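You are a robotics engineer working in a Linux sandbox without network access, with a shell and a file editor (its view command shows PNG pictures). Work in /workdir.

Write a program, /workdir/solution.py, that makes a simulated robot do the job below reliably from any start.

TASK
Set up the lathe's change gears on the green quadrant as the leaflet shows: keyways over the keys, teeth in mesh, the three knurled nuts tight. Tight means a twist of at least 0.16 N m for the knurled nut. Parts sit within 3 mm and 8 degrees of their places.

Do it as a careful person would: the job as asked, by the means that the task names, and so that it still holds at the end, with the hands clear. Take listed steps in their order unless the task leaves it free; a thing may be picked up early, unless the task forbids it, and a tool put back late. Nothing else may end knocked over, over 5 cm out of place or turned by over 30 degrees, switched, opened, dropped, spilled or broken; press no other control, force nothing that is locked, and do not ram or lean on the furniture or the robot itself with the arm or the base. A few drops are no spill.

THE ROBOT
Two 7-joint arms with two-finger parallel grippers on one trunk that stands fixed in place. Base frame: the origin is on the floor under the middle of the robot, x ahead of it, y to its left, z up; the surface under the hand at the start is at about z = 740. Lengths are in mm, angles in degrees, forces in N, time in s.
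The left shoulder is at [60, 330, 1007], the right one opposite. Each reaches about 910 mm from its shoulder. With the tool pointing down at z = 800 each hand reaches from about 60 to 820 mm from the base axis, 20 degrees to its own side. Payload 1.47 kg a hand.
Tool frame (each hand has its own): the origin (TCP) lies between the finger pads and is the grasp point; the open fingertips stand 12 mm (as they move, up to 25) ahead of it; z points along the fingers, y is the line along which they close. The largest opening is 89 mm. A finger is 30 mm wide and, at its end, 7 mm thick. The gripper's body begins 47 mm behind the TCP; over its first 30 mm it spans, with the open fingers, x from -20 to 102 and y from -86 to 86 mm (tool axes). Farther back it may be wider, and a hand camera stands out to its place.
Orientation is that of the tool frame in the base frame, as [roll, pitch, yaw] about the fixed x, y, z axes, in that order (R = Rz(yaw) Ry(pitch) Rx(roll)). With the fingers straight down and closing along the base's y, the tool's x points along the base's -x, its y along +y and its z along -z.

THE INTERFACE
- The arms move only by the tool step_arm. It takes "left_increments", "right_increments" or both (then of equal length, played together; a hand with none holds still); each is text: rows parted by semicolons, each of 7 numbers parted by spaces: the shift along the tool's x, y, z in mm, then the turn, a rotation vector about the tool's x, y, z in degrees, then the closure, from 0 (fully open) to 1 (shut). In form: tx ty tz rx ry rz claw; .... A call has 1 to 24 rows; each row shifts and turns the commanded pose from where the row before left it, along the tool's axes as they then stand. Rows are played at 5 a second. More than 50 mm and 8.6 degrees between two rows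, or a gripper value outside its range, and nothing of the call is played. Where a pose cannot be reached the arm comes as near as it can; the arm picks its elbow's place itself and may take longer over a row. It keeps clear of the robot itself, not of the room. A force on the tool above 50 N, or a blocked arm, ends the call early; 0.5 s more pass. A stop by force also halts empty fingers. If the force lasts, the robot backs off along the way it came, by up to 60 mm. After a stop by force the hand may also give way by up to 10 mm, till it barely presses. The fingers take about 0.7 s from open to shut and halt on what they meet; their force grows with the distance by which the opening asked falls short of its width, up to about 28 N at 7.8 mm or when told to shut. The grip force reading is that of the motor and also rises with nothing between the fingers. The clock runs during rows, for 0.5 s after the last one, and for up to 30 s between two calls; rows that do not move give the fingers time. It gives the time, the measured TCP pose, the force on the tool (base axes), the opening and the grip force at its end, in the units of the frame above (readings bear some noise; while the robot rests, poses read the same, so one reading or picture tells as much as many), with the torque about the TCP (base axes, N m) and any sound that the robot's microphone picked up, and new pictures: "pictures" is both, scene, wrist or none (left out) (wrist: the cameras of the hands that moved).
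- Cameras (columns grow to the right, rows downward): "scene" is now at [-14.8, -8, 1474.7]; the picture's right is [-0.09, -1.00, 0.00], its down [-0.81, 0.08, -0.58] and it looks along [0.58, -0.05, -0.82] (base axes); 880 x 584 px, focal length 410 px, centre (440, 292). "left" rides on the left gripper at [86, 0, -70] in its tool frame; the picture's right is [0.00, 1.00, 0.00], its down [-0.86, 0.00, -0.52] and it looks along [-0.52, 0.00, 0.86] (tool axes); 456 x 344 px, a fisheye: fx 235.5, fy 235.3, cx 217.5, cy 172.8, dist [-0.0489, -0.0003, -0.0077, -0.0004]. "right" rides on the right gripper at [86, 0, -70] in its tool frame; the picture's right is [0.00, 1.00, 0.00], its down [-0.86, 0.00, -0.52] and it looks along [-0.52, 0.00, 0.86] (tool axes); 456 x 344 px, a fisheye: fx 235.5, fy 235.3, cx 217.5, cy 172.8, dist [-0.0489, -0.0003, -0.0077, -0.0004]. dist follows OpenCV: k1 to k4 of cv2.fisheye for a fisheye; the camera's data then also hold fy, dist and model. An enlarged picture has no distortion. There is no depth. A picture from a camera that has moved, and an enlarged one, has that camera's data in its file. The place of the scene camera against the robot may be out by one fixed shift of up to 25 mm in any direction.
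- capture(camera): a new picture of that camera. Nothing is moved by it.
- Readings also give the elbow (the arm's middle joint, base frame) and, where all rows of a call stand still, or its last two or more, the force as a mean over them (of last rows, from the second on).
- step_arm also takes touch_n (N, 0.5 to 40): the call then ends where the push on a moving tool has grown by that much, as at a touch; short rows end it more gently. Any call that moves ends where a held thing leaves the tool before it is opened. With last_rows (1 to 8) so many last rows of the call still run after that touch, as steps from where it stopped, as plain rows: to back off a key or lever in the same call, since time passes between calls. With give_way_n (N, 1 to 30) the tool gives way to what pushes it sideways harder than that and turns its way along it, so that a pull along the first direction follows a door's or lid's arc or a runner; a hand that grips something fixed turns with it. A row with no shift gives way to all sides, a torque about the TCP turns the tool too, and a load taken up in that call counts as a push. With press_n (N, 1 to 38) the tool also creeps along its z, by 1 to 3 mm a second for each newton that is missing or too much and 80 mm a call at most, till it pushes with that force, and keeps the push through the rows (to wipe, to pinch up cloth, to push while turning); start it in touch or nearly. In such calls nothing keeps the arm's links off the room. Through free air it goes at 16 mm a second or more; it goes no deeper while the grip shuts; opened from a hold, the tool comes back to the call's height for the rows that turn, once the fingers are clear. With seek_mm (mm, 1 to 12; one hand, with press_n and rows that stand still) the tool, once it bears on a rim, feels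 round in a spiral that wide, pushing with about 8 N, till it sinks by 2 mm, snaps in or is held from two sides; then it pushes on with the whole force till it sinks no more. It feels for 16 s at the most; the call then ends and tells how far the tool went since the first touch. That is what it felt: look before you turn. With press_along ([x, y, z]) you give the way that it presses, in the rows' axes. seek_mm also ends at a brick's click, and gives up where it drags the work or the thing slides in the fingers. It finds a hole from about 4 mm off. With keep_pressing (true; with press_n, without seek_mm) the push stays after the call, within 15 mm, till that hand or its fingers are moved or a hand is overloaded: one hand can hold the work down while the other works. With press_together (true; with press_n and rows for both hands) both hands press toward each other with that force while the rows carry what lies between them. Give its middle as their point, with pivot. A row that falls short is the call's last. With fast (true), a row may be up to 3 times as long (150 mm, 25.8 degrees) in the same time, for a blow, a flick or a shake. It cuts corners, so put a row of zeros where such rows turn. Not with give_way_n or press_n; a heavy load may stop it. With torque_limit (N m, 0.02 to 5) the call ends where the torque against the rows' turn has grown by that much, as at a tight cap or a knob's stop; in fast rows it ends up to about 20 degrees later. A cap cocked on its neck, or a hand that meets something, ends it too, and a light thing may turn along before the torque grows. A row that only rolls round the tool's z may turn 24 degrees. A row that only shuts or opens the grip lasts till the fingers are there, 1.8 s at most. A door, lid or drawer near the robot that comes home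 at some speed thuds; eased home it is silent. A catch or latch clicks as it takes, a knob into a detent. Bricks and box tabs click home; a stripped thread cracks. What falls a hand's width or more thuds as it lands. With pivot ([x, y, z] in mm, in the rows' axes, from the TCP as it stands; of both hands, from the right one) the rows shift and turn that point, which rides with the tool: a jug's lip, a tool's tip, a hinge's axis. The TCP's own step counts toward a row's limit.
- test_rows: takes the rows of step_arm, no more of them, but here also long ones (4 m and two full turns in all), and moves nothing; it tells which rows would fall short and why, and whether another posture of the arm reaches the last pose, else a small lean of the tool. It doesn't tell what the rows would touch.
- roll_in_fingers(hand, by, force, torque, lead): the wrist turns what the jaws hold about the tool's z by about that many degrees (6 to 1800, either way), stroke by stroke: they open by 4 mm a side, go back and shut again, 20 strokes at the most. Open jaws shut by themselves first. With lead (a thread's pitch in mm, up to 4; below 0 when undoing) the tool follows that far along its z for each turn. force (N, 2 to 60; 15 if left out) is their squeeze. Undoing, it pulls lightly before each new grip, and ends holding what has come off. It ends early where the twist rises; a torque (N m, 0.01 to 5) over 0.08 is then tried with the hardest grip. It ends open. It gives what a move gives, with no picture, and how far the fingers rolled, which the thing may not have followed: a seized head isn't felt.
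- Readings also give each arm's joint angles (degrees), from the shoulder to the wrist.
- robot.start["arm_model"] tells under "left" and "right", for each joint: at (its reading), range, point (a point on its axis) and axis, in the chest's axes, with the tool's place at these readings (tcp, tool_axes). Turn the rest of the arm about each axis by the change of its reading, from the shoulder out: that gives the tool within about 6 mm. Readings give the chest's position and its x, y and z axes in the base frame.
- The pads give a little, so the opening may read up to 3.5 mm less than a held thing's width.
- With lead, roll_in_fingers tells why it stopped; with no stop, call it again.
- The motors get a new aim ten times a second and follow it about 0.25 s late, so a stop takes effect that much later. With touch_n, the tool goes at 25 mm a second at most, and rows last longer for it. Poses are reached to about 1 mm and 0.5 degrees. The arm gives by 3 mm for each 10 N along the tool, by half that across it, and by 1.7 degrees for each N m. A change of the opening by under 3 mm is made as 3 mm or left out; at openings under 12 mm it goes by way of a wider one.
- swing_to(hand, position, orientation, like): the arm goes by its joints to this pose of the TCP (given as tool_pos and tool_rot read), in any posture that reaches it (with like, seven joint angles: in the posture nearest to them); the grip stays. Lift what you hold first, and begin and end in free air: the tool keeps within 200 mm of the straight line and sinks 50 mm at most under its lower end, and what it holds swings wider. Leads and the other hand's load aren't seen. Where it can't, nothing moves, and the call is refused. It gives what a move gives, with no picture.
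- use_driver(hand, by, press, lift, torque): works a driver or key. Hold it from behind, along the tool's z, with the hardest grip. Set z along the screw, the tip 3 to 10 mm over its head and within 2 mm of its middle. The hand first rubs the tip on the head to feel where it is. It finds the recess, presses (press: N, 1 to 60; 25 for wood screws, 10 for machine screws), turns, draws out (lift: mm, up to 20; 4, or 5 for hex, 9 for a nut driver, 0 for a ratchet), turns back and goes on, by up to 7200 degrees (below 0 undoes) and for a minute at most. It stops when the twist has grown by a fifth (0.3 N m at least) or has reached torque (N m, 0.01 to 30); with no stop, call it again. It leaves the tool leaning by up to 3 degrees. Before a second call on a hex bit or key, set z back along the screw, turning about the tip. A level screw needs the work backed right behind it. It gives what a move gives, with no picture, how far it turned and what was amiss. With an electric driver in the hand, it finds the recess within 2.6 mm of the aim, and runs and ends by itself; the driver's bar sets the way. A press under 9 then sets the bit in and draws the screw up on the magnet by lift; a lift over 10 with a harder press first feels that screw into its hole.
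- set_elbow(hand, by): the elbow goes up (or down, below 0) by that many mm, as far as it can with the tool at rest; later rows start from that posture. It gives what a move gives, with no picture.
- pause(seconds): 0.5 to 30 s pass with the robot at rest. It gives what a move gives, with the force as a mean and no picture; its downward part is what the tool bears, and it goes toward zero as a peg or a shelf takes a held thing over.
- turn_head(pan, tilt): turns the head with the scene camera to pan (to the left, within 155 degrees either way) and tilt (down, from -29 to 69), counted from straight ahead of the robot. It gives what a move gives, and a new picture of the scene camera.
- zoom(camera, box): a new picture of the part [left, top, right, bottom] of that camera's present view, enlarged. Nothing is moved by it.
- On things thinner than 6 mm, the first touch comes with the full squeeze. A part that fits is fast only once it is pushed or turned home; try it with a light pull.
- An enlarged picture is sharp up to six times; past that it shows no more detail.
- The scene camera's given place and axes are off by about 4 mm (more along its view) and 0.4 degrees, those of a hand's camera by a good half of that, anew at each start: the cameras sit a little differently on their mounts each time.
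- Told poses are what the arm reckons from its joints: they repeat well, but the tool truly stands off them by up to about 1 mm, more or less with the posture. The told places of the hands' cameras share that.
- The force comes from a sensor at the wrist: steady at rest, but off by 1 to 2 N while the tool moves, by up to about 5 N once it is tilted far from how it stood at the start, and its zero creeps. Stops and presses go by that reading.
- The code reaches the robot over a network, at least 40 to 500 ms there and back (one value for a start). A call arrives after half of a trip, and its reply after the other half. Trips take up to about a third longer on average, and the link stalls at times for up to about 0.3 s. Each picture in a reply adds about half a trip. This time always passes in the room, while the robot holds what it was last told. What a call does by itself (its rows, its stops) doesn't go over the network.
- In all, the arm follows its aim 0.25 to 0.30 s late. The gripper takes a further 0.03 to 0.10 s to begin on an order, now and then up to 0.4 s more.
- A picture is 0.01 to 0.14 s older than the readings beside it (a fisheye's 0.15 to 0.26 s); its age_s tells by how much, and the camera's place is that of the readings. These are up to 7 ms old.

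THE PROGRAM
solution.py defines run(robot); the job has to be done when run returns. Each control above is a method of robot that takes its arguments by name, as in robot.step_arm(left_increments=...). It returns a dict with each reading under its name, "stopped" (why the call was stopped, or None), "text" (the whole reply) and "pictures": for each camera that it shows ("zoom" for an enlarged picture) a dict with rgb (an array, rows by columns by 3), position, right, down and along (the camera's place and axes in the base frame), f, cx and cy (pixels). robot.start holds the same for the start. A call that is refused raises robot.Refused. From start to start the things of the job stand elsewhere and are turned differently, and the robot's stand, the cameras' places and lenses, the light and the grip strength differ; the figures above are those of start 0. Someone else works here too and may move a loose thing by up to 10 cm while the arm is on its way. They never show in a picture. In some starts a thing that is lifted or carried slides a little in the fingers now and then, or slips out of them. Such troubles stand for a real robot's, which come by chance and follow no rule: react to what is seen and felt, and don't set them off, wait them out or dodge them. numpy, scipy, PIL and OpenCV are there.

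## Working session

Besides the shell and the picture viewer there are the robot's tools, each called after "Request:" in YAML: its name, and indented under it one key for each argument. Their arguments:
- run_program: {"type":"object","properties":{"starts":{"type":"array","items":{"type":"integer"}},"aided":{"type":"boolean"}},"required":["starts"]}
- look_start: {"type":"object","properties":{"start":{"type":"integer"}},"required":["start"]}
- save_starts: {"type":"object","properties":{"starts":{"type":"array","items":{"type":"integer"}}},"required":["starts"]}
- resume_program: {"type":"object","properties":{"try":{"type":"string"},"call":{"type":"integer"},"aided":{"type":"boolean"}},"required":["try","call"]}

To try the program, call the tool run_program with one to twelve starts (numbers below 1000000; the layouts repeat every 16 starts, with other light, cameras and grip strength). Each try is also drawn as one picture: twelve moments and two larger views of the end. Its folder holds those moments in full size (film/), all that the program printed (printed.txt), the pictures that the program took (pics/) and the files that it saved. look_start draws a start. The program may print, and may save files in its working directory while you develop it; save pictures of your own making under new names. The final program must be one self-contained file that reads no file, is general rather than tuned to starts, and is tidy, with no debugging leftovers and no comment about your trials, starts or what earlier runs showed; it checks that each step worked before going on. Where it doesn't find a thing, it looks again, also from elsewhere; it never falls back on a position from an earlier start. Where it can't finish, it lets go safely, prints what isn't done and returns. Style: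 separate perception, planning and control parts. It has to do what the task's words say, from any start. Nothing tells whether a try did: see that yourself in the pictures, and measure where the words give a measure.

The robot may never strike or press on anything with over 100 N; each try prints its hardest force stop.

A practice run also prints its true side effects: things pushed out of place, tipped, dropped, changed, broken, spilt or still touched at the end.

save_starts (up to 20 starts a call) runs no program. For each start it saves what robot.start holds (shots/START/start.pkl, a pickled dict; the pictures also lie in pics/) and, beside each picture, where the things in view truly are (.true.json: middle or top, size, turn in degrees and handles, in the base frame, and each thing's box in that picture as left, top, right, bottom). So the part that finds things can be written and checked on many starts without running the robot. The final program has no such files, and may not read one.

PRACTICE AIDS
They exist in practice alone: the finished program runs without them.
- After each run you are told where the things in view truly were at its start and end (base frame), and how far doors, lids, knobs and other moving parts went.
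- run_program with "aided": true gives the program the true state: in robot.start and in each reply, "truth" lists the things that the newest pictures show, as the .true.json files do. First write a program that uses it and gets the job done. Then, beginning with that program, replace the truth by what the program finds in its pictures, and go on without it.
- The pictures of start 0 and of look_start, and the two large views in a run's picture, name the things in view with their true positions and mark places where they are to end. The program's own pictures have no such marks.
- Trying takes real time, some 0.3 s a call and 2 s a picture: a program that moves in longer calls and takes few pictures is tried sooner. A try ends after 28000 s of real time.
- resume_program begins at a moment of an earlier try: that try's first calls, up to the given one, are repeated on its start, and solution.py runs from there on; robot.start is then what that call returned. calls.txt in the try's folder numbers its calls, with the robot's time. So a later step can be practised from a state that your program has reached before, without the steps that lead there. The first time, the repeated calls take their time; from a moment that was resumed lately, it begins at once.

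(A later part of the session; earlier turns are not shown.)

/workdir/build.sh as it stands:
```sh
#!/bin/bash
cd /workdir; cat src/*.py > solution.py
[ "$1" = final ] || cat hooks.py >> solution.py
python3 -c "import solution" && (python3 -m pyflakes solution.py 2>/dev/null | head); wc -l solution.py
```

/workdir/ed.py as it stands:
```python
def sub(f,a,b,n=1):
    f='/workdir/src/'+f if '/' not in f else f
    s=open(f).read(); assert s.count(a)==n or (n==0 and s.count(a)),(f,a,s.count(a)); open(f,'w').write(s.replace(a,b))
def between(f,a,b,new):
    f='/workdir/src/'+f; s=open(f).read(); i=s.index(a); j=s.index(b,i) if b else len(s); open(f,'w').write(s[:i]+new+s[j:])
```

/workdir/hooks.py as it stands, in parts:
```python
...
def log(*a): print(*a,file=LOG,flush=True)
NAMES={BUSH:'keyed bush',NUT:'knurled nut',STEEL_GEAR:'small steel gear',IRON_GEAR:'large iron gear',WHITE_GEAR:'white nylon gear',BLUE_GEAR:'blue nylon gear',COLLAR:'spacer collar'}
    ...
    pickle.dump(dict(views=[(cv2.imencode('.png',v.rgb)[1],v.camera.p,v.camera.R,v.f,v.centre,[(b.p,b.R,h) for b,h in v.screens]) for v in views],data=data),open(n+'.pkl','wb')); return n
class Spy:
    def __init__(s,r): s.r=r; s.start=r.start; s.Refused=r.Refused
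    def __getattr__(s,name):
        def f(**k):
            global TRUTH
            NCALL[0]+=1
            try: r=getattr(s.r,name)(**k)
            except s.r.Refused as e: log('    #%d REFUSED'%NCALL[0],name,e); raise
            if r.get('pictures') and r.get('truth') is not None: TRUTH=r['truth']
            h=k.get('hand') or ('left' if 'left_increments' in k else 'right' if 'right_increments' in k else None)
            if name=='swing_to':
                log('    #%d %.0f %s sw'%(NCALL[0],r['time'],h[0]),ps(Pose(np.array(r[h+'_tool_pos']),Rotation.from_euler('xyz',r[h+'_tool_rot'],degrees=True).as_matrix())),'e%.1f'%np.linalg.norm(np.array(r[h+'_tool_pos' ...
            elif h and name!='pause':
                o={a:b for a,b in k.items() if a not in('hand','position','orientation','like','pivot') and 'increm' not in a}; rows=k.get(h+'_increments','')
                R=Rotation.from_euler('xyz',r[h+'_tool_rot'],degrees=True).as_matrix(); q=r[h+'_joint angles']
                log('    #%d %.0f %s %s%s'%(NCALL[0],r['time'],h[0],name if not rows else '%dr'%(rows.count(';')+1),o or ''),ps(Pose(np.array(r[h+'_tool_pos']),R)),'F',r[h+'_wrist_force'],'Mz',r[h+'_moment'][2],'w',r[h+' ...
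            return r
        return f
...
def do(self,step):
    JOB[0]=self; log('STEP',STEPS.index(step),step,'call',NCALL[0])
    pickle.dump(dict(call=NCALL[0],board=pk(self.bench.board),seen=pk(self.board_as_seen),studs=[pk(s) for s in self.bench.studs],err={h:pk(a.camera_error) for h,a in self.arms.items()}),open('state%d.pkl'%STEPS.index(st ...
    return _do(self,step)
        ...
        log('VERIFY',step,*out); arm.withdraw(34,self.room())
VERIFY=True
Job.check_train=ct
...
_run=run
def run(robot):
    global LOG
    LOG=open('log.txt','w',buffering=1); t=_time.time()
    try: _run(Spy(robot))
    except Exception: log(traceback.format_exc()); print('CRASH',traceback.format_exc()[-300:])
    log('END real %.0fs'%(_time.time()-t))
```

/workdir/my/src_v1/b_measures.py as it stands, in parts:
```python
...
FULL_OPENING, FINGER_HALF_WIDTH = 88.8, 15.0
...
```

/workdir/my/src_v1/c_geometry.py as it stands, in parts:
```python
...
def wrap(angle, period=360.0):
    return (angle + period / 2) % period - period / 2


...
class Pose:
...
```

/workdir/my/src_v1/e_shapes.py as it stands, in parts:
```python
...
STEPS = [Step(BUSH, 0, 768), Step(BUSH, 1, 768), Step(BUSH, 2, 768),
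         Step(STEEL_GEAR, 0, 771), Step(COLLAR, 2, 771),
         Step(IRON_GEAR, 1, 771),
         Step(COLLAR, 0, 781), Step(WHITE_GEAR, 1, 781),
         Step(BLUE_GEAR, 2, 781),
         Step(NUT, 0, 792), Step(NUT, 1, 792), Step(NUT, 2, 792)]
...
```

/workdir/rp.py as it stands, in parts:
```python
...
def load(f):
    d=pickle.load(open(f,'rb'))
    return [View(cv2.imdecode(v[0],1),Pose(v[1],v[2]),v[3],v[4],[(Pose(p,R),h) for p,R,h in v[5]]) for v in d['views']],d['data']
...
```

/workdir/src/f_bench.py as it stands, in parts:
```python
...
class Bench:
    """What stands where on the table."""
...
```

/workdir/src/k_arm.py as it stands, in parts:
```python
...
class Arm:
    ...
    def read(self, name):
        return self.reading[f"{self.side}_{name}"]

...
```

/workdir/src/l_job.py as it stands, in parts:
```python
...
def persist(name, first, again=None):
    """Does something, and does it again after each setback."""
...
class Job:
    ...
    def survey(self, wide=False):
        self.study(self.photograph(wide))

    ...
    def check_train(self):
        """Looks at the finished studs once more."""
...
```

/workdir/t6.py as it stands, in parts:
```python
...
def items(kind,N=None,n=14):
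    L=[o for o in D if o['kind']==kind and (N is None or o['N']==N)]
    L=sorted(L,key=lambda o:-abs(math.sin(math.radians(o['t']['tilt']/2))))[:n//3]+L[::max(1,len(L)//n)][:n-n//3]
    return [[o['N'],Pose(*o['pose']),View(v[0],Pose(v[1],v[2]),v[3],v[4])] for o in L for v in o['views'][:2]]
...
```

View /workdir/my/v1.jpg

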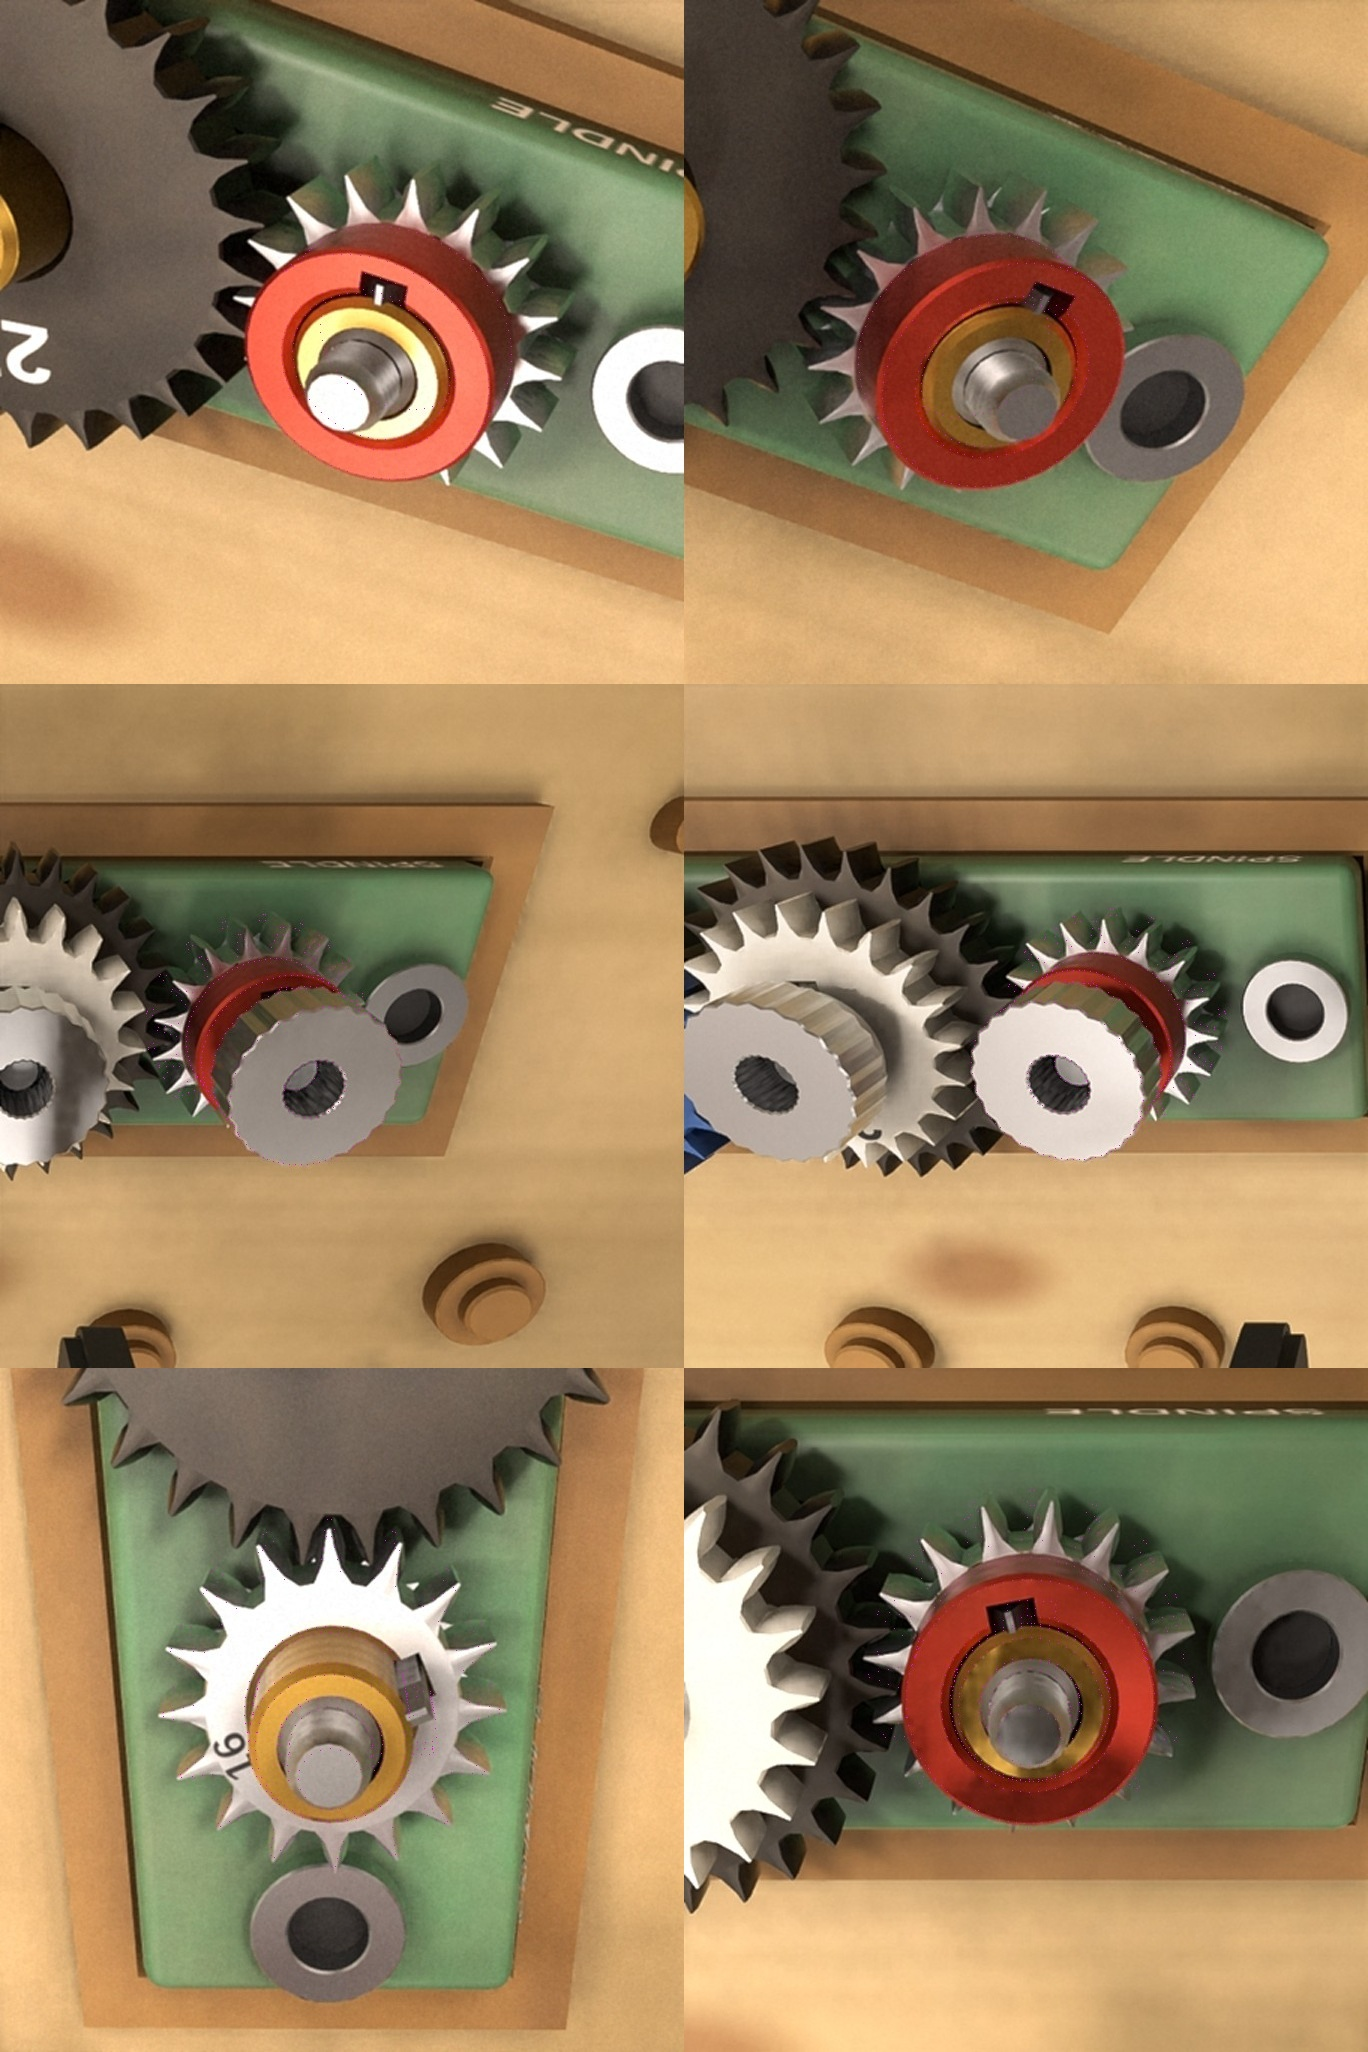

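```bash
cd /workdir/runs/021_start32 && python3 -c "
import cv2,numpy as np
ims=[cv2.imread(f) for f in ['f039_on.jpg','f040_on.jpg','../021_start35/f037_on.jpg','../021_start35/f038_on.jpg']]
cv2.imwrite('/workdir/my/v1.jpg',np.vstack(ims))
"; sed -n '/^STEP 5/,/^STEP 6/p' log.txt | cut -c1-200 | tail -22;  sed -n '/^STEP 5/,/^STEP 6/p' ../021_start35/log.txt | cut -c1-200 | tail -24
```

```text
  stack 0.1s f038_stack [538.9 -21.5 768. ] h180.9 t0.0 d [-0.7 -1.4 -0. ] q0.65
    #318 633 l 7r [537.3 -22.3 824.2] h270.8 t0.1 F [-0.6, -0.4, -0.7] Mz 0.01 w 58.0 el 149 j7 -68   
    #319 635 l 9r{'touch_n': 3} [538.  -21.8 811. ] h270.8 t0.1 F [0.2, -0.4, 0.5] Mz -0.01 w 58.0 el 146 j7 -69   stopped in row 8 (left hand): the force on the tool changed by as much as was asked; 
    #320 638 l 12r{'press_n': 7, 'give_way_n': 1} [538.2 -21.9 810.7] h270.8 t0.3 F [-0.8, -0.5, 6.1] Mz 0.0 w 58.0 el 147 j7 -69   
    #321 642 l 12r{'press_n': 1, 'give_way_n': 1} [538.9 -21.7 810.7] h270.8 t0.0 F [-0.5, -0.4, 0.1] Mz 0.0 w 58.0 el 147 j7 -69   
    #322 643 l 1r [538.9 -21.7 810.8] h270.8 t0.0 F [-0.1, -0.3, 0.6] Mz 0.0 w 67.3 el 147 j7 -69   
    #323 644 l 4r [539.  -21.8 828. ] h270.8 t0.0 F [0.0, -0.2, 0.7] Mz -0.01 w 67.3 el 152 j7 -68   
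    #324 647 l sw [568.4 -81.4 870. ] h179.8 t0.2 e0.5 dq4 w 67.3 
    #327 651 l sw [568.7  38.5 870.2] h179.9 t0.1 e0.3 dq4 w 67.3 
  on_stud 1.4s f039_on [538.9 -21.9 789.9] h180.7 t0.4 q0.59 TRUE d[-0.1 -1.9 -0.1] h181 t0
    #330 656 l 1r [568.9  38.5 870.2] h179.9 t0.0 F [-0.3, -0.9, 0.7] Mz -0.01 w 22.0 el 178 j7 -164   
    #331 657 l sw [539.2 -22.  834.2] h180.0 t0.1 e0.4 dq4 w 22.0 
    #333 660 l 7r{'touch_n': 3} [539.1 -21.9 824.7] h180.4 t0.0 F [-0.3, -0.5, 1.1] Mz -0.01 w 22.0 el 154 j7 -158   stopped in row 6 (left hand): the force on the tool changed by as much as was asked
    #334 663 l 12r{'press_n': 20, 'give_way_n': 1} [540.2 -22.1 818.7] h180.5 t0.3 F [-0.3, 0.5, 19.1] Mz -0.01 w 22.3 el 153 j7 -158   
    #335 667 l 12r{'press_n': 28, 'give_way_n': 1} [539.6 -21.6 805.8] h180.4 t0.4 F [-0.3, 0.3, 25.3] Mz -0.01 w 17.1 el 151 j7 -158   
    #336 669 l 12r{'press_n': 1, 'give_way_n': 1} [537.  -20.  805.9] h180.4 t0.1 F [0.3, -0.4, 0.8] Mz -0.01 w 22.0 el 152 j7 -158   stopped in row 4 (left hand): the held thing left the tool; the co
    #337 670 l 1r [537.1 -19.9 805.9] h180.4 t0.1 F [0.2, -0.3, 0.9] Mz -0.01 w 29.9 el 152 j7 -158   
    #338 672 l 5r [537.  -20.2 833.8] h180.4 t0.1 F [0.0, -0.7, 0.6] Mz 0.0 w 29.9 el 161 j7 -157   
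    #339 673 l sw [568.9  38.3 870.1] h180.1 t0.1 e0.3 dq5 w 29.9 
    #342 677 l sw [568.4 -81.5 870.2] h180.2 t0.1 e0.5 dq2 w 29.9 
  on_stud 1.3s f040_on [539.  -21.9 770.9] h180.5 t0.4 q0.56 TRUE d[-0.1 -0.9 -0.1] h181 t0
STEP 6 collar on stud 1 call 344
  held 0.2s f035_held [-0.5  0.  -0.6] [ 0.1 -0.   0.2] q0.60
  stack 0.1s f036_stack [590.3 -19.8 768. ] h180.9 t0.0 d [ 1.5 -0.3 -0. ] q0.64
    #287 518 l 7r [589.5 -20.3 822.9] h271.0 t0.0 F [0.2, 0.2, -1.5] Mz 0.01 w 58.1 el 150 j7 -69   
    #288 521 l 8r{'touch_n': 3} [589.5 -20.7 809.9] h271.0 t0.1 F [0.0, 0.4, 0.0] Mz 0.0 w 58.1 el 148 j7 -69   stopped in row 7 (left hand): the force on the tool changed by as much as was asked; the
    #289 524 l 12r{'press_n': 7, 'give_way_n': 1} [589.5 -20.6 809.9] h271.0 t0.2 F [-1.6, 0.5, 6.5] Mz 0.01 w 58.1 el 148 j7 -69   
    #290 527 l 12r{'press_n': 1, 'give_way_n': 1} [589.  -20.3 809.9] h271.0 t0.6 F [0.4, 0.3, -0.2] Mz 0.0 w 58.1 el 148 j7 -69   
    #291 528 l 1r [588.9 -20.4 808.7] h271.0 t0.5 F [-0.4, 0.3, -0.2] Mz 0.0 w 67.1 el 148 j7 -69   
    #292 530 l 4r [589.1 -20.5 829. ] h271.0 t0.6 F [-0.2, 0.4, -0.2] Mz 0.0 w 67.1 el 153 j7 -68   
    #293 532 l sw [620.5 -80.  870.5] h180.0 t0.1 e0.6 dq4 w 67.1 
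    #296 536 l sw [620.4  39.3 869.9] h180.1 t0.1 e0.9 dq5 w 67.1 
  on_stud 1.2s f037_on [590.3 -20.1 789.8] h180.9 t1.1 q0.58 TRUE d[ 1.2  0.8 -0.2] h181 t1
    #299 541 l 1r [620.4  40.4 869.8] h180.1 t0.1 F [-0.1, 0.4, -0.1] Mz 0.01 w 21.6 el 179 j7 -164   
    #300 542 l sw [590.8 -19.4 833.8] h179.7 t0.0 e1.0 dq6 w 21.6 
    #302 545 l 7r{'touch_n': 3} [590.9 -20.1 825.3] h179.7 t0.1 F [-0.4, 0.0, 0.8] Mz 0.02 w 21.6 el 157 j7 -159   stopped in row 6 (left hand): the force on the tool changed by as much as was asked; 
    #303 548 l 12r{'press_n': 20, 'give_way_n': 1} [591.  -19.8 820.7] h179.7 t0.4 F [1.2, -0.4, 19.2] Mz 0.01 w 22.0 el 157 j7 -159   
    #304 551 l 12r{'press_n': 28, 'give_way_n': 1} [591.  -19.8 817.2] h179.7 t0.4 F [0.3, -0.1, 27.3] Mz 0.02 w 22.4 el 157 j7 -159   
    #305 554 l 12r{'press_n': 33, 'give_way_n': 1} [591.1 -19.6 805.8] h179.7 t0.1 F [-1.5, 0.4, 32.8] Mz 0.02 w 22.9 el 155 j7 -159   
    #306 558 l 12r{'press_n': 1, 'give_way_n': 1} [585.8 -16.9 806.2] h179.7 t0.7 F [0.8, -0.5, 0.5] Mz 0.01 w 21.6 el 157 j7 -158   
    #307 559 l 1r [585.7 -16.9 806.1] h179.7 t0.7 F [0.0, 0.0, -0.3] Mz 0.0 w 29.7 el 157 j7 -158   
    #308 561 l 5r [585.9 -17.  834.4] h179.7 t0.7 F [-0.1, 0.5, -0.3] Mz 0.0 w 29.7 el 164 j7 -158   
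    #309 562 l sw [620.4  39.5 870.4] h179.8 t0.1 e0.8 dq4 w 29.7 
    #312 565 l sw [619.6 -79.7 869.6] h179.9 t0.2 e0.8 dq3 w 29.7 
  on_stud 1.2s f038_on [590.3 -19.5 770.8] h181.2 t0.6 q0.55 TRUE d[ 1.3  0.4 -0.2] h181 t0
STEP 6 collar on stud 1 call 314
```

View /workdir/my/v1.jpg

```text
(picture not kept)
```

```bash
cd /workdir/runs/021_start32 && python3 -c "
import cv2,numpy as np
r=lambda f:cv2.imread(f)
ims=[r('f028_on.jpg'),np.hstack([r('f037_held.jpg'),r('f038_stack.jpg')]),np.hstack([r('../021_start35/f035_held.jpg'),r('../021_start35/f036_stack.jpg')])]
cv2.imwrite('/workdir/my/v1.jpg',np.vstack(ims))
"; sed -n '/^STEP 3/,/^STEP 6/p' log.txt | cut -c1-150 | sed -n '25,50p;100,135p'
```

```text
    #173 342 r 1r [539.6  24.  811. ] h270.6 t0.1 F [-0.2, 0.1, -0.1] Mz 0.01 w 44.7 el -144 j7 110   
    #174 344 r 4r [539.6  23.8 830.4] h270.6 t0.1 F [-0.1, 0.1, -0.4] Mz 0.0 w 44.7 el -149 j7 110   
    #175 350 r sw [569.9  83.1 870.2] h180.0 t0.1 e0.2 dq4 w 44.7 
    #178 354 r sw [569.9 -36.9 870.7] h180.0 t0.1 e0.7 dq5 w 44.7 
  on_stud 1.1s f026_on [540.   23.2 788. ] h180.7 t0.4 q0.71 TRUE d[-0.1  0.2 -0. ] h181 t1
    #181 358 r 1r [570.4 -36.6 870.6] h180.0 t0.1 F [-0.1, 0.0, -0.3] Mz 0.0 w 22.0 el -177 j7 -164   
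    #182 360 r sw [540.8  22.7 833.9] h179.9 t0.3 e1.0 dq5 w 22.0 
    #184 363 r 7r{'touch_n': 3} [540.4  23.  823.1] h180.0 t0.2 F [0.0, 0.0, 0.4] Mz 0.01 w 22.0 el -153 j7 -158   stopped in row 6 (right hand): the 
    #185 366 r 12r{'press_n': 20, 'give_way_n': 1} [540.8  23.5 818.4] h180.0 t0.6 F [0.0, -0.1, 19.4] Mz 0.0 w 22.9 el -153 j7 -158   
    #186 370 r 12r{'press_n': 28, 'give_way_n': 1} [541.   23.2 805.6] h180.0 t0.5 F [0.0, -0.8, 27.9] Mz 0.02 w 19.1 el -150 j7 -158   
    #187 373 r 12r{'press_n': 1, 'give_way_n': 1} [536.6  20.  806.2] h180.0 t0.9 F [0.1, 0.5, 2.3] Mz 0.01 w 22.0 el -152 j7 -158   
    #188 375 r 1r [536.3  19.6 805.7] h180.0 t0.7 F [-0.2, -0.1, 0.2] Mz 0.0 w 29.9 el -152 j7 -158   
    #189 377 r 5r [536.9  19.5 833.8] h180.0 t0.6 F [-0.1, 0.1, -0.5] Mz 0.0 w 29.9 el -161 j7 -156   
    #190 378 r sw [569.7 -36.9 870.5] h180.2 t0.1 e0.6 dq5 w 29.9 
    #193 381 r sw [570.3  83.  869.8] h180.2 t0.2 e0.4 dq2 w 29.9 
  on_stud 1.0s f027_on [540.1  23.6 771.2] h183.9 t0.2 q0.70 TRUE d[0.2 0.6 0.2] h184 t0
  plan_mount 0.1s ('[540.2  23.6 794.4] h273.9 t0.0', array([ 0. ,  0. , 18.2]), 4.5, 4)
    #196 386 r 1r [570.2  83.3 869.9] h180.2 t0.1 F [-0.2, -0.2, -0.2] Mz 0.01 w 44.7 el -138 j7 -152   
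    #197 392 r sw [541.5  27.1 832.7] h288.8 t0.1 e0.5 dq1 w 44.7 
    #198 393 r sw [540.5  23.7 822.4] h273.8 t0.1 e0.6 dq1 w 44.7 
    #200 397 r 8r{'touch_n': 5.0} [539.6  23.7 794.4] h273.9 t0.1 F [-0.1, 0.0, -0.2] Mz 0.02 w 44.7 el -138 j7 105   
    #201 399 r 1r [539.7  23.7 794.5] h273.9 t0.1 F [-0.3, -0.1, -0.3] Mz 0.02 w 36.0 el -138 j7 105   
    #202 400 r 3r{'torque_limit': 0.3} [539.8  23.5 794.6] h270.0 t0.4 F [0.0, -0.2, -0.3] Mz 0.01 w 36.0 el -137 j7 109   
    #203 404 r 12r{'press_n': 6, 'give_way_n': 1} [539.9  23.8 794.5] h270.1 t0.3 F [0.1, -0.6, 6.4] Mz 0.0 w 36.0 el -137 j7 109   
    #204 407 r 12r{'press_n': 1, 'give_way_n': 1} [539.6  23.6 794.6] h270.0 t0.3 F [0.6, 0.1, 0.2] Mz 0.01 w 36.0 el -137 j7 109   
    #205 408 r 1r [539.6  23.6 794.5] h270.0 t0.3 F [0.1, -0.1, -0.4] Mz 0.02 w 44.7 el -137 j7 109   
    #268 532 r 1r [539.8 -65.1 803. ] h284.1 t0.4 F [-0.6, 0.4, 0.2] Mz 0.01 w 25.2 el -161 j7 84   
    #269 534 r 3r{'torque_limit': 0.3} [539.8 -64.8 803.1] h277.4 t0.1 F [-0.9, -0.2, 2.0] Mz 0.01 w 25.2 el -158 j7 91   
    #270 537 r 12r{'press_n': 6, 'give_way_n': 1} [540.  -64.9 803. ] h277.3 t0.1 F [0.4, -0.4, 6.1] Mz 0.01 w 25.2 el -158 j7 91   
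    #271 540 r 12r{'press_n': 1, 'give_way_n': 1} [540.  -64.8 803. ] h277.4 t0.3 F [0.0, 0.3, -0.2] Mz 0.01 w 25.2 el -158 j7 91   
    #272 542 r 1r [540.  -64.9 803. ] h277.4 t0.3 F [-0.1, 0.1, -0.6] Mz 0.0 w 31.6 el -158 j7 91   
    #273 544 r 5r [539.7 -65.6 833.4] h277.4 t0.3 F [-0.3, 0.0, -0.6] Mz 0.01 w 31.6 el -169 j7 92   
    #274 550 r sw [ 547.3 -130.7  869.9] h159.8 t0.1 e0.3 dq5 w 31.6 
    #277 554 r sw [588.7 -18.6 870. ] h160.1 t0.1 e0.5 dq3 w 31.6 
  on_stud 0.8s f034_on [540.  -64.5 778.2] h186.9 t1.3 q0.66 TRUE d[0.1 0.6 0.2] h187 t0
    #280 559 r 1r [588.6 -18.6 870.1] h160.1 t0.1 F [-0.3, 0.2, -0.4] Mz 0.01 w 19.7 el -158 j7 -145   
    #281 560 r sw [539.9 -65.  834.3] h165.1 t0.1 e0.7 dq5 w 19.7 
    #283 564 r 11r{'touch_n': 3} [539.7 -64.4 813. ] h165.2 t0.1 F [-0.1, 0.2, 0.2] Mz 0.01 w 19.7 el -175 j7 -154   stopped in row 10 (right hand): t
    #284 568 r 12r{'press_n': 20, 'give_way_n': 1} [539.9 -64.3 812.6] h165.1 t0.6 F [0.5, 0.6, 19.3] Mz 0.03 w 20.3 el -176 j7 -153   
    #285 571 r 12r{'press_n': 28, 'give_way_n': 1} [540.1 -64.3 809.5] h165.0 t0.3 F [0.2, 0.9, 26.2] Mz 0.02 w 20.9 el -175 j7 -154   
    #286 574 r 12r{'press_n': 33, 'give_way_n': 1} [539.8 -65.  805.5] h165.1 t0.4 F [0.3, -0.4, 33.5] Mz 0.04 w 18.8 el -175 j7 -154   
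    #287 576 r 12r{'press_n': 1, 'give_way_n': 1} [535.6 -65.  805.9] h165.1 t0.4 F [-0.1, 0.5, -0.4] Mz 0.02 w 19.1 el -177 j7 -153   stopped in row 
    #288 577 r 1r [535.4 -65.5 805.8] h165.1 t0.3 F [-0.5, 0.3, -0.6] Mz 0.01 w 28.1 el -177 j7 -153   
    #289 579 r 5r [535.8 -65.9 833.8] h165.1 t0.3 F [-0.4, 0.2, -0.7] Mz 0.01 w 28.1 el -187 j7 -151   
    #290 581 r sw [ 547.  -130.2  870. ] h160.1 t0.2 e0.8 dq5 w 28.1 
    #293 586 r sw [588.1 -18.6 869.9] h160.1 t0.1 e0.5 dq3 w 28.1 
  on_stud 0.8s f035_on [539.6 -64.3 770.9] h190.0 t2.1 q0.66 TRUE d[-0.2 -0.4 -0.1] h190 t0
STEP 5 27-tooth iron gear on stud 2 call 295
    #296 591 r sw [ 497.9 -220.2  977.9] h108.7 t0.1 e1.0 dq1 w 28.1 
    #297 593 r sw [ 430.2 -370.2 1060.3] h69.8 t0.1 e0.4 dq2 w 28.1 
    #299 596 r 1r [ 430.3 -370.2 1060. ] h69.9 t0.2 F [-0.3, 0.4, -0.5] Mz 0.01 w 88.7 el -207 j7 -96   
    #300 600 l sw [596.  266.4 901.2] h100.6 t0.0 e0.4 dq0 w 88.7 
    #301 603 l sw [654.1 230.4 846.1] h160.0 t0.2 e0.4 dq1 w 88.7 
    #304 606 l sw [613.6 117.4 846.5] h160.0 t0.1 e1.0 dq1 w 88.7 
  inspect 1.6s 27-tooth iron gear [605.3 184.6 766. ] f036_insp [604.7 183.5 761. ] h179.8 t0.2 q0.46 TRUE d[-0.3 -1.5 -0. ] h180 t0
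  plan_mount 0.1s ('[604.7 183.5 781.2] h269.8 t0.0', array([ 0. ,  0. , 15.2]), 4.5, 4)
    #307 611 l 1r [612.7 118.1 845.8] h159.9 t0.0 F [0.0, -0.1, 0.5] Mz 0.0 w 66.7 el 187 j7 165   
    #308 617 l sw [604.6 183.9 805.8] h269.7 t0.1 e0.4 dq4 w 66.7 
    #310 621 l 7r{'touch_n': 5.0} [604.7 183.1 781.7] h269.8 t0.1 F [-0.3, -0.4, 0.8] Mz 0.0 w 66.7 el 201 j7 -93   
    #311 623 l 1r [604.7 183.1 781.7] h269.8 t0.2 F [-0.3, -0.4, 1.1] Mz 0.0 w 58.0 el 200 j7 -93   
    #312 625 l 5r [604.2 183.1 796.2] h269.8 t0.1 F [-0.2, -0.4, -1.2] Mz 0.0 w 58.0 el 204 j7 -92   
    #313 626 l 3r [605.  183.1 808.1] h269.8 t0.1 F [-0.5, -0.3, -1.1] Mz -0.01 w 58.0 el 207 j7 -92   
```

View /workdir/my/v1.jpg

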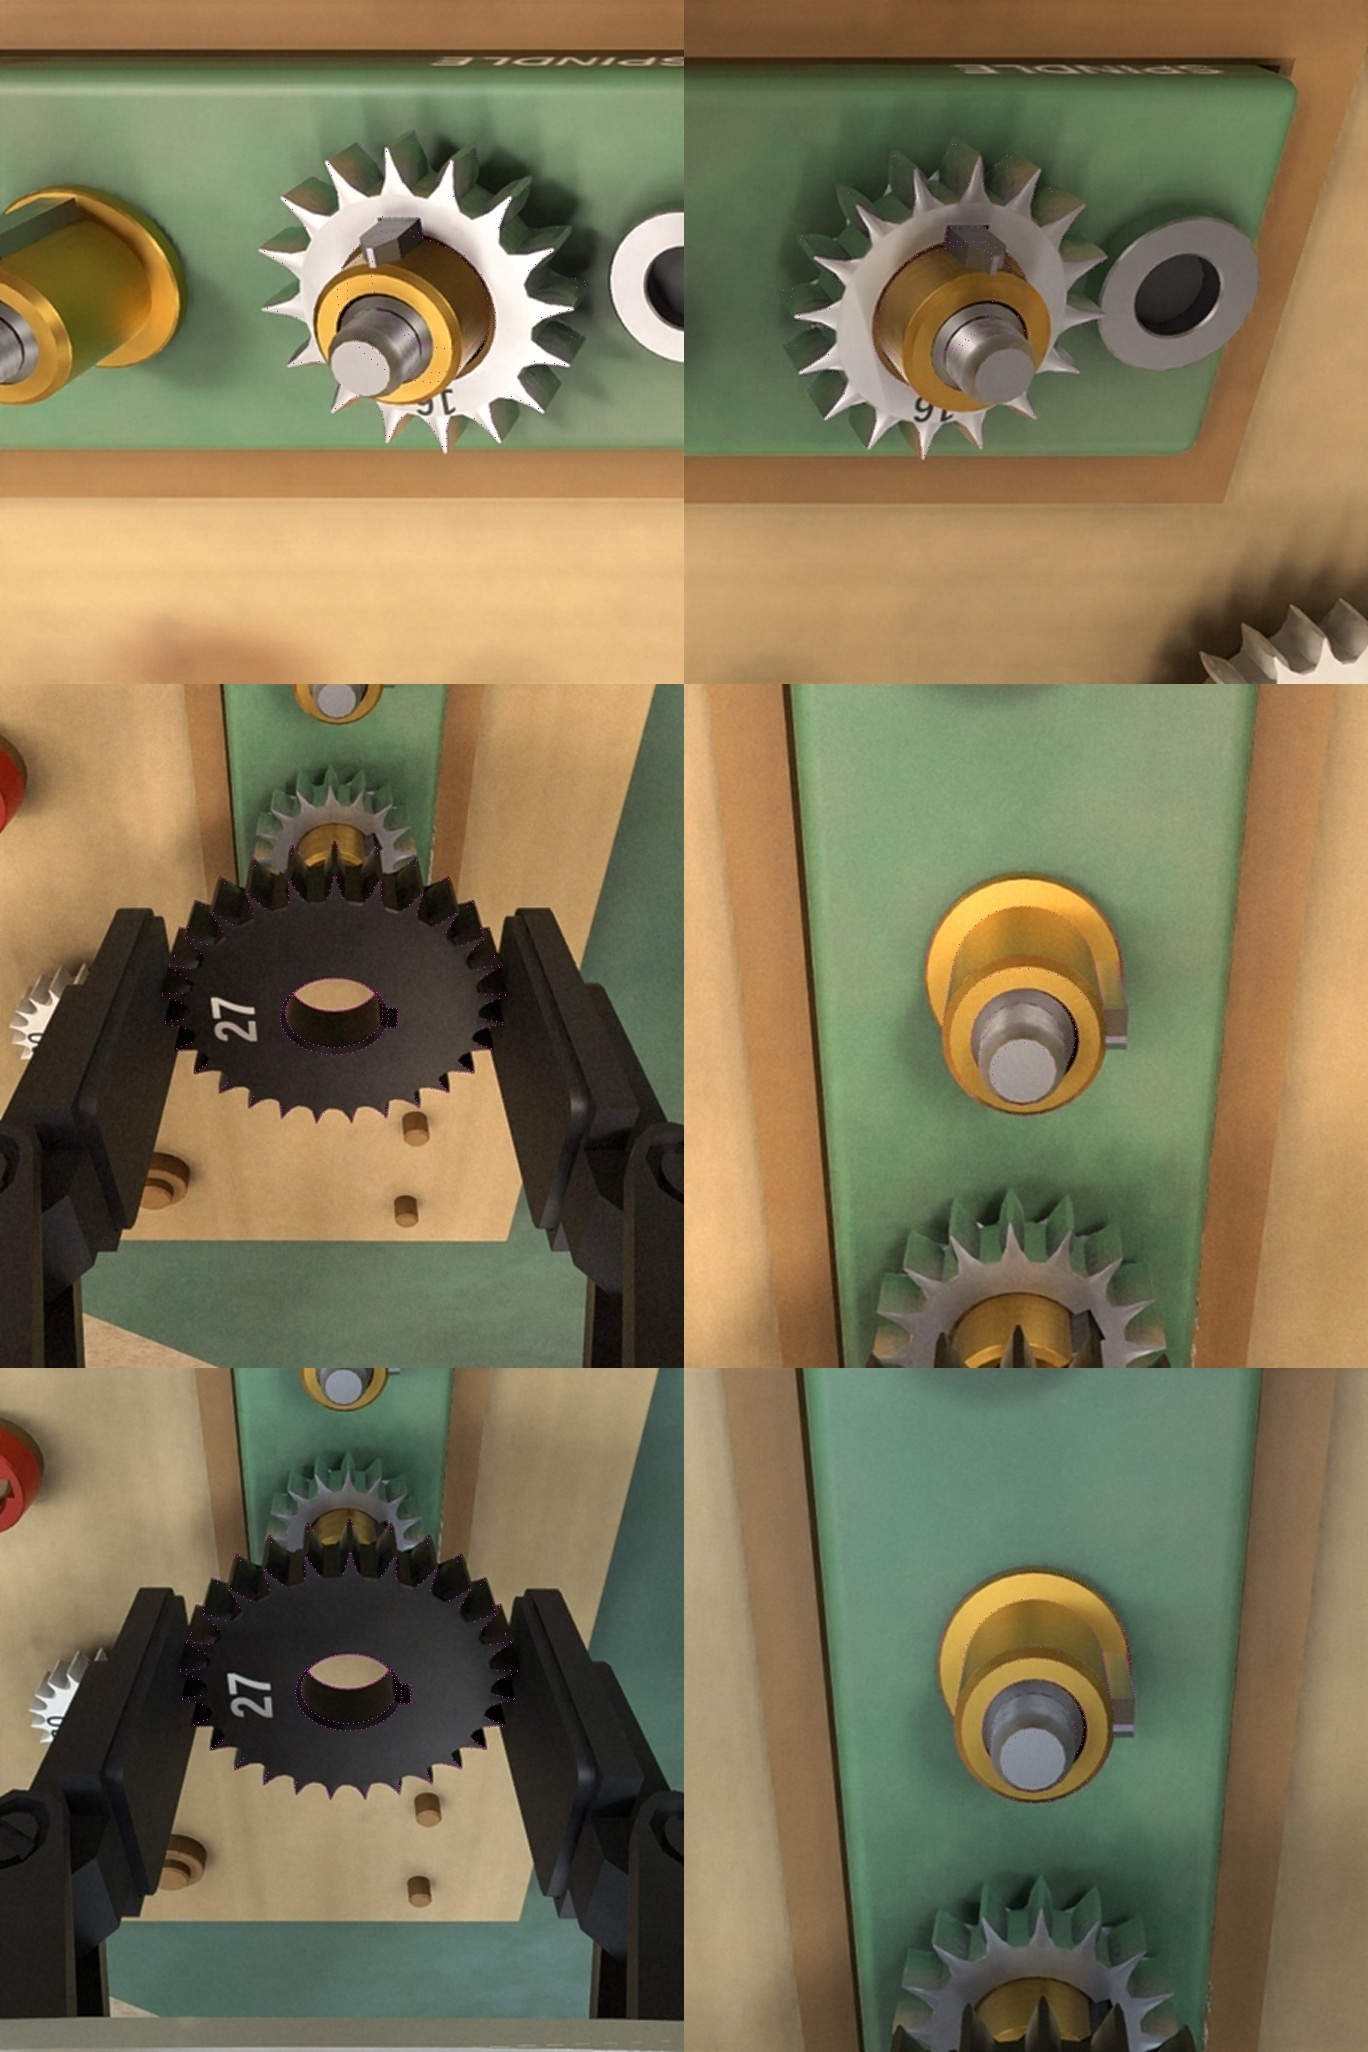

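```bash
cd /workdir && sed -n '212,222p;283,288p' runs/021_start32/calls.txt | cut -c1-330; ls shots | tr '\n' ' '; cat dev.py | head -30; cat rp.py
```

```text
212 422.2 s swing_to
213 423.6 s pause
214 424.2 s zoom
215 426.8 s swing_to
216 428.1 s pause
217 428.5 s zoom
218 430.4 s swing_to
219 431.8 s pause
220 432.2 s zoom
221 434.8 s step_arm
222 439.3 s swing_to
283 564.4 s step_arm
284 567.6 s step_arm
285 570.9 s step_arm
286 574.3 s step_arm
287 575.9 s step_arm
288 577.2 s step_arm
0 1 10 11 12 13 14 15 2 3 4 5 6 7 8 9 import numpy as np, math, pickle, os, time
from scipy.spatial.transform import Rotation as Ro
def R_of(rpy): return Ro.from_euler('xyz',rpy,degrees=True).as_matrix()
def down(yaw=0,tilt=0):
    return Ro.from_euler('z',yaw,degrees=True).as_matrix()@np.diag([-1.,1,-1])@Ro.from_euler('y',tilt,degrees=True).as_matrix()
def project(pic,P):
    P=np.asarray(P,float); d=P-pic['position']
    x,y,z=d@pic['right'],d@pic['down'],d@pic['along']
    if pic.get('model')=='fisheye':
        r=np.hypot(x,y)+1e-9; t=np.arctan2(r,z); k=pic['dist']
        td=t*(1+k[0]*t**2+k[1]*t**4+k[2]*t**6+k[3]*t**8)
        return np.stack([pic['cx']+pic['f']*td*x/r,pic['cy']+pic['fy']*td*y/r],-1)
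    return np.stack([pic['cx']+pic['f']*x/z,pic['cy']+pic['f']*y/z],-1)
class D:
    def __init__(s,robot):
        s.r=robot; s.last=robot.start; s.claw={'left':0,'right':0}; s.cam=dict(robot.start['pictures']); s.n=0
        s.mount={}
        for h in ('left','right'):
            p,R=s.pose(h); c=robot.start['pictures'].get(h)
            if c is not None: s.mount[h]=(R.T@(c['position']-p),[R.T@c[k] for k in('right','down','along')],c)
    def call(s,name,**k):
        r=getattr(s.r,name)(**k)
        if 'left_tool_pos' in r: s.last=r
        if r.get('stopped'): print('  STOPPED',name,r['stopped'])
        return r
    def pose(s,h): return np.array(s.last[h+'_tool_pos']),R_of(s.last[h+'_tool_rot'])
    def rows(s,h,p,R,step=40,rstep=8,claw=None):
        p0,R0=s.pose(h)
        if claw is not None: s.claw[h]=claw
        if R is None: R=R0
exec(open('lib.py').read())
BYNAME={k.name:k for k in KIND.values()}
def load(f):
    d=pickle.load(open(f,'rb'))
    return [View(cv2.imdecode(v[0],1),Pose(v[1],v[2]),v[3],v[4],[(Pose(p,R),h) for p,R,h in v[5]]) for v in d['views']],d['data']
def ps(p): return '%s h%.1f t%.1f'%(p.p.round(1),p.heading%360,p.tilt)
def others_of(o):
    res=[]
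    for h,(p,R) in o:
        st=[s for s in STEPS if s.stud==int(np.argmin([abs(0)]))]
        res.append((STUD_SHAPE,Pose(p,R)))
    return res
def replay(f):
    views,data=load(f)
    if f.endswith('insp.pkl'): return inspect(BYNAME[data[0]],views,data[1],data[2])
    if f.endswith('on.pkl'): return fit_on_stud(STEPS[data[0]],Pose(*data[1]),views,[])
```

Request:
save_starts:
  starts: [32,35,42,45,46,39]

```text
shots/32: start.pkl, pics/000_scene.true.json, pics/000_right.true.json, pics/000_left.true.json
shots/35: start.pkl, pics/000_scene.true.json, pics/000_right.true.json, pics/000_left.true.json
shots/42: start.pkl, pics/000_scene.true.json, pics/000_right.true.json, pics/000_left.true.json
shots/45: start.pkl, pics/000_scene.true.json, pics/000_right.true.json, pics/000_left.true.json
shots/46: start.pkl, pics/000_scene.true.json, pics/000_right.true.json, pics/000_left.true.json
shots/39: start.pkl, pics/000_scene.true.json, pics/000_right.true.json, pics/000_left.true.json
```

```bash
cd /workdir && python3 - <<'E'
from ed import *
s=open('hooks.py').read()
s=s.replace("""            if r.get('pictures') and r.get('truth') is not None: TRUTH=r['truth']
""","""            if r.get('pictures') and r.get('truth') is not None: TRUTH=r['truth']; watch(TRUTH)
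            elif CFG.get('watch') and name!='pause': TRUTH=s.r.capture(camera='scene')['truth']; watch(TRUTH)
""")
s=s.replace("class Spy:","""import json,os
CFG=json.load(open('/workdir/cfg.json')) if os.path.exists('/workdir/cfg.json') else {}
SEEN={}
def watch(T):
    for t in T:
        if t['name'] in NAMES.values() and t['name']!='knurled nut' and JOB[0] and JOB[0].bench:
            c=np.array(t['centre'])
            for k,st in enumerate(JOB[0].bench.studs):
                if np.linalg.norm((c-st.p)[:2])<5 and c[2]<800:
                    key=(t['name'],k); h=(t['yaw']-90)%360
                    if key in SEEN and abs(wrap(SEEN[key]-h))>1.5: log('  WATCH',t['name'],'stud',k+1,'%.0f -> %.0f'%(SEEN[key],h),'z%.0f'%c[2],'#%d'%NCALL[0])
                    if key not in SEEN or abs(wrap(SEEN[key]-h))>1.5: SEEN[key]=h
class Spy:""")
s=s.replace("VERIFY=True","VERIFY=CFG.get('verify')")
s=s.replace("""    try: _run(Spy(robot))
""","""    try: (resume if 'arm_model' not in robot.start else _run)(Spy(robot))
""")
s+='''
def resume(robot):
    """cfg: run, step, last"""
    now=robot.start; st=pickle.load(open('/workdir/shots/%s/start.pkl'%CFG['run'].split('start')[1],'rb')); robot.start=st
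    job=Job(robot); JOB[0]=job; S=pickle.load(open('/workdir/runs/%s/state%d.pkl'%(CFG['run'],CFG['step']),'rb'))
    now=robot.pause(seconds=0.5)
    for h,a in job.arms.items(): a.reading=now; a.camera_error=Pose(*S['err'][h]); a.closure=round(1-a.opening/FULL_OPENING,3)
    job.bench=Bench(Pose(*S['board'])); job.board_as_seen=Pose(*S['seen']); job.bench.studs=[Pose(*p) for p in S['studs']]; job.bench.done=list(STEPS[:CFG['step']])
    try:
        if CFG.get('code'): exec(open('/workdir/'+CFG['code']).read(),globals(),dict(job=job,robot=robot)); return
        if not CFG.get('again'): job.survey()
        for step in STEPS[CFG['step']:CFG.get('last',11)+1]:
            persist(step,partial(job.do_again if CFG.get('again') and step is STEPS[CFG['step']] else job.do,step),partial(job.do_again,step))
        if CFG.get('last',11)==11: job.check_train()
    except Setback as e: print('STOP',e)
'''
open('hooks.py','w').write(s)
open('probe1.py','w').write('''
robot.capture(camera='scene')
job.survey()
for k in range(5):
    robot.pause(seconds=30); robot.capture(camera='scene'); log('paused',[(t['name'],t['yaw']) for t in TRUTH if 'steel' in t['name']])
job.do(STEPS[4])
''')
open('cfg.json','w').write('{"run":"021_start32","step":4,"watch":true,"code":"probe1.py"}')
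E
./build.sh
```

```text
2011 solution.py
```

Request:
resume_program:
  try: "021_start32"
  call: 214
  aided: true

```text
start 32: the program ran to its end; ended at 425 s after 0 calls; force stops 0; side effects: none; picture: runs/023_start32/film.png
truly, at the start (base frame, mm): keyed bush middle [438.0, 228.0, 752.0], turned 135.0 degrees; keyed bush middle [452.0, 145.0, 752.0], turned -102.0 degrees; keyed bush middle [432.0, -101.0, 752.0], turned 70.0 degrees; small steel gear middle [610.0, -145.0, 766.0], turned -90.0 degrees; large iron gear middle [605.0, 185.0, 766.0], turned -90.0 degrees; white nylon gear middle [610.0, 95.0, 766.0], turned -90.0 degrees; blue nylon gear middle [605.0, -225.0, 766.0], turned -90.0 degrees; spacer collar middle [627.0, 15.0, 766.0], turned -90.0 degrees; spacer collar middle [627.0, -55.0, 766.0], turned -90.0 degrees; knurled nut middle [474.0, -218.0, 761.0], turned -35.0 degrees; knurled nut middle [633.0, -98.0, 761.0], turned 9.0 degrees; knurled nut middle [554.0, -288.0, 747.0], turned -103.0 degrees; gear quadrant middle [540.0, -20.0, 777.0], turned -90.0 degrees; change gears kit board middle [565.0, -20.0, 752.0], turned -90.0 degrees; orange t-shirt middle [534.0, -422.0, 777.0], its own corners (two of the hem, then the upper outer ends) [[462.0, -421.0, 741.0], [533.0, -408.0, 742.0], [586.0, -511.0, 741.0], [485.0, -348.0, 742.0]], the middle of its top edge [623.0, -433.0, 745.0], 18% lying open; gear train leaflet middle [792.0, -15.0, 873.0], turned -93.0 degrees
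truly, at the end (base frame, mm): keyed bush middle [539.0, -65.0, 780.0], turned -82.0 degrees; keyed bush middle [539.0, 23.0, 780.0], turned -91.0 degrees; keyed bush middle [539.0, -20.0, 780.0], turned -90.0 degrees; small steel gear middle [539.0, 23.0, 776.0], turned -90.0 degrees; large iron gear middle [605.0, 185.0, 766.0], turned -90.0 degrees; white nylon gear middle [610.0, 95.0, 766.0], turned -90.0 degrees; blue nylon gear middle [605.0, -225.0, 766.0], turned -90.0 degrees; spacer collar middle [627.0, 15.0, 766.0], turned -90.0 degrees; spacer collar middle [627.0, -55.0, 766.0], turned -90.0 degrees; knurled nut middle [474.0, -218.0, 761.0], turned -35.0 degrees; knurled nut middle [633.0, -98.0, 761.0], turned 9.0 degrees; knurled nut middle [554.0, -288.0, 747.0], turned -103.0 degrees; gear quadrant middle [540.0, -20.0, 777.0], turned -90.0 degrees; change gears kit board middle [565.0, -20.0, 752.0], turned -90.0 degrees; gear train leaflet middle [792.0, -15.0, 873.0], turned -93.0 degrees; orange t-shirt middle [534.0, -422.0, 777.0], its own corners (two of the hem, then the upper outer ends) [[462.0, -421.0, 741.0], [533.0, -408.0, 742.0], [586.0, -511.0, 741.0], [485.0, -348.0, 742.0]], the middle of its top edge [623.0, -433.0, 745.0], 18% lying open
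CRASH lution.py", line 1527, in __init__
    self.arms = {side: Arm(robot, side) for side in ("left", "right")}
                       ~~~^^^^^^^^^^^^^
  File "solution.py", line 1368, in __init__
    self.lens = robot.start["pictures"][side]
                ~~~~~~~~~~~~~~~~~~~~~~~^^^^^^
KeyError: 'left'
```

```bash
cd /workdir; cat runs/023_start32/log.txt | head -20; ls runs | tail -4; sed -i "s/(resume if 'arm_model' not in robot.start else _run)/(resume if 'left' not in robot.start.get('pictures',{}) or robot.start['time']>1 else _run)/" hooks.py; ./build.sh
```

```text
Traceback (most recent call last):
  File "solution.py", line 1994, in run
    try: (resume if 'arm_model' not in robot.start else _run)(Spy(robot))
         ~~~~~~~~~~~~~~~~~~~~~~~~~~~~~~~~~~~~~~~~~~~~~~~~~~~~^^^^^^^^^^^^
  File "solution.py", line 1890, in run
    job = Job(robot)
  File "solution.py", line 1527, in __init__
    self.arms = {side: Arm(robot, side) for side in ("left", "right")}
                       ~~~^^^^^^^^^^^^^
  File "solution.py", line 1368, in __init__
    self.lens = robot.start["pictures"][side]
                ~~~~~~~~~~~~~~~~~~~~~~~^^^^^^
KeyError: 'left'

END real 0s
021_start45
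021_start46
021_start47
023_start32
2011 solution.py
```

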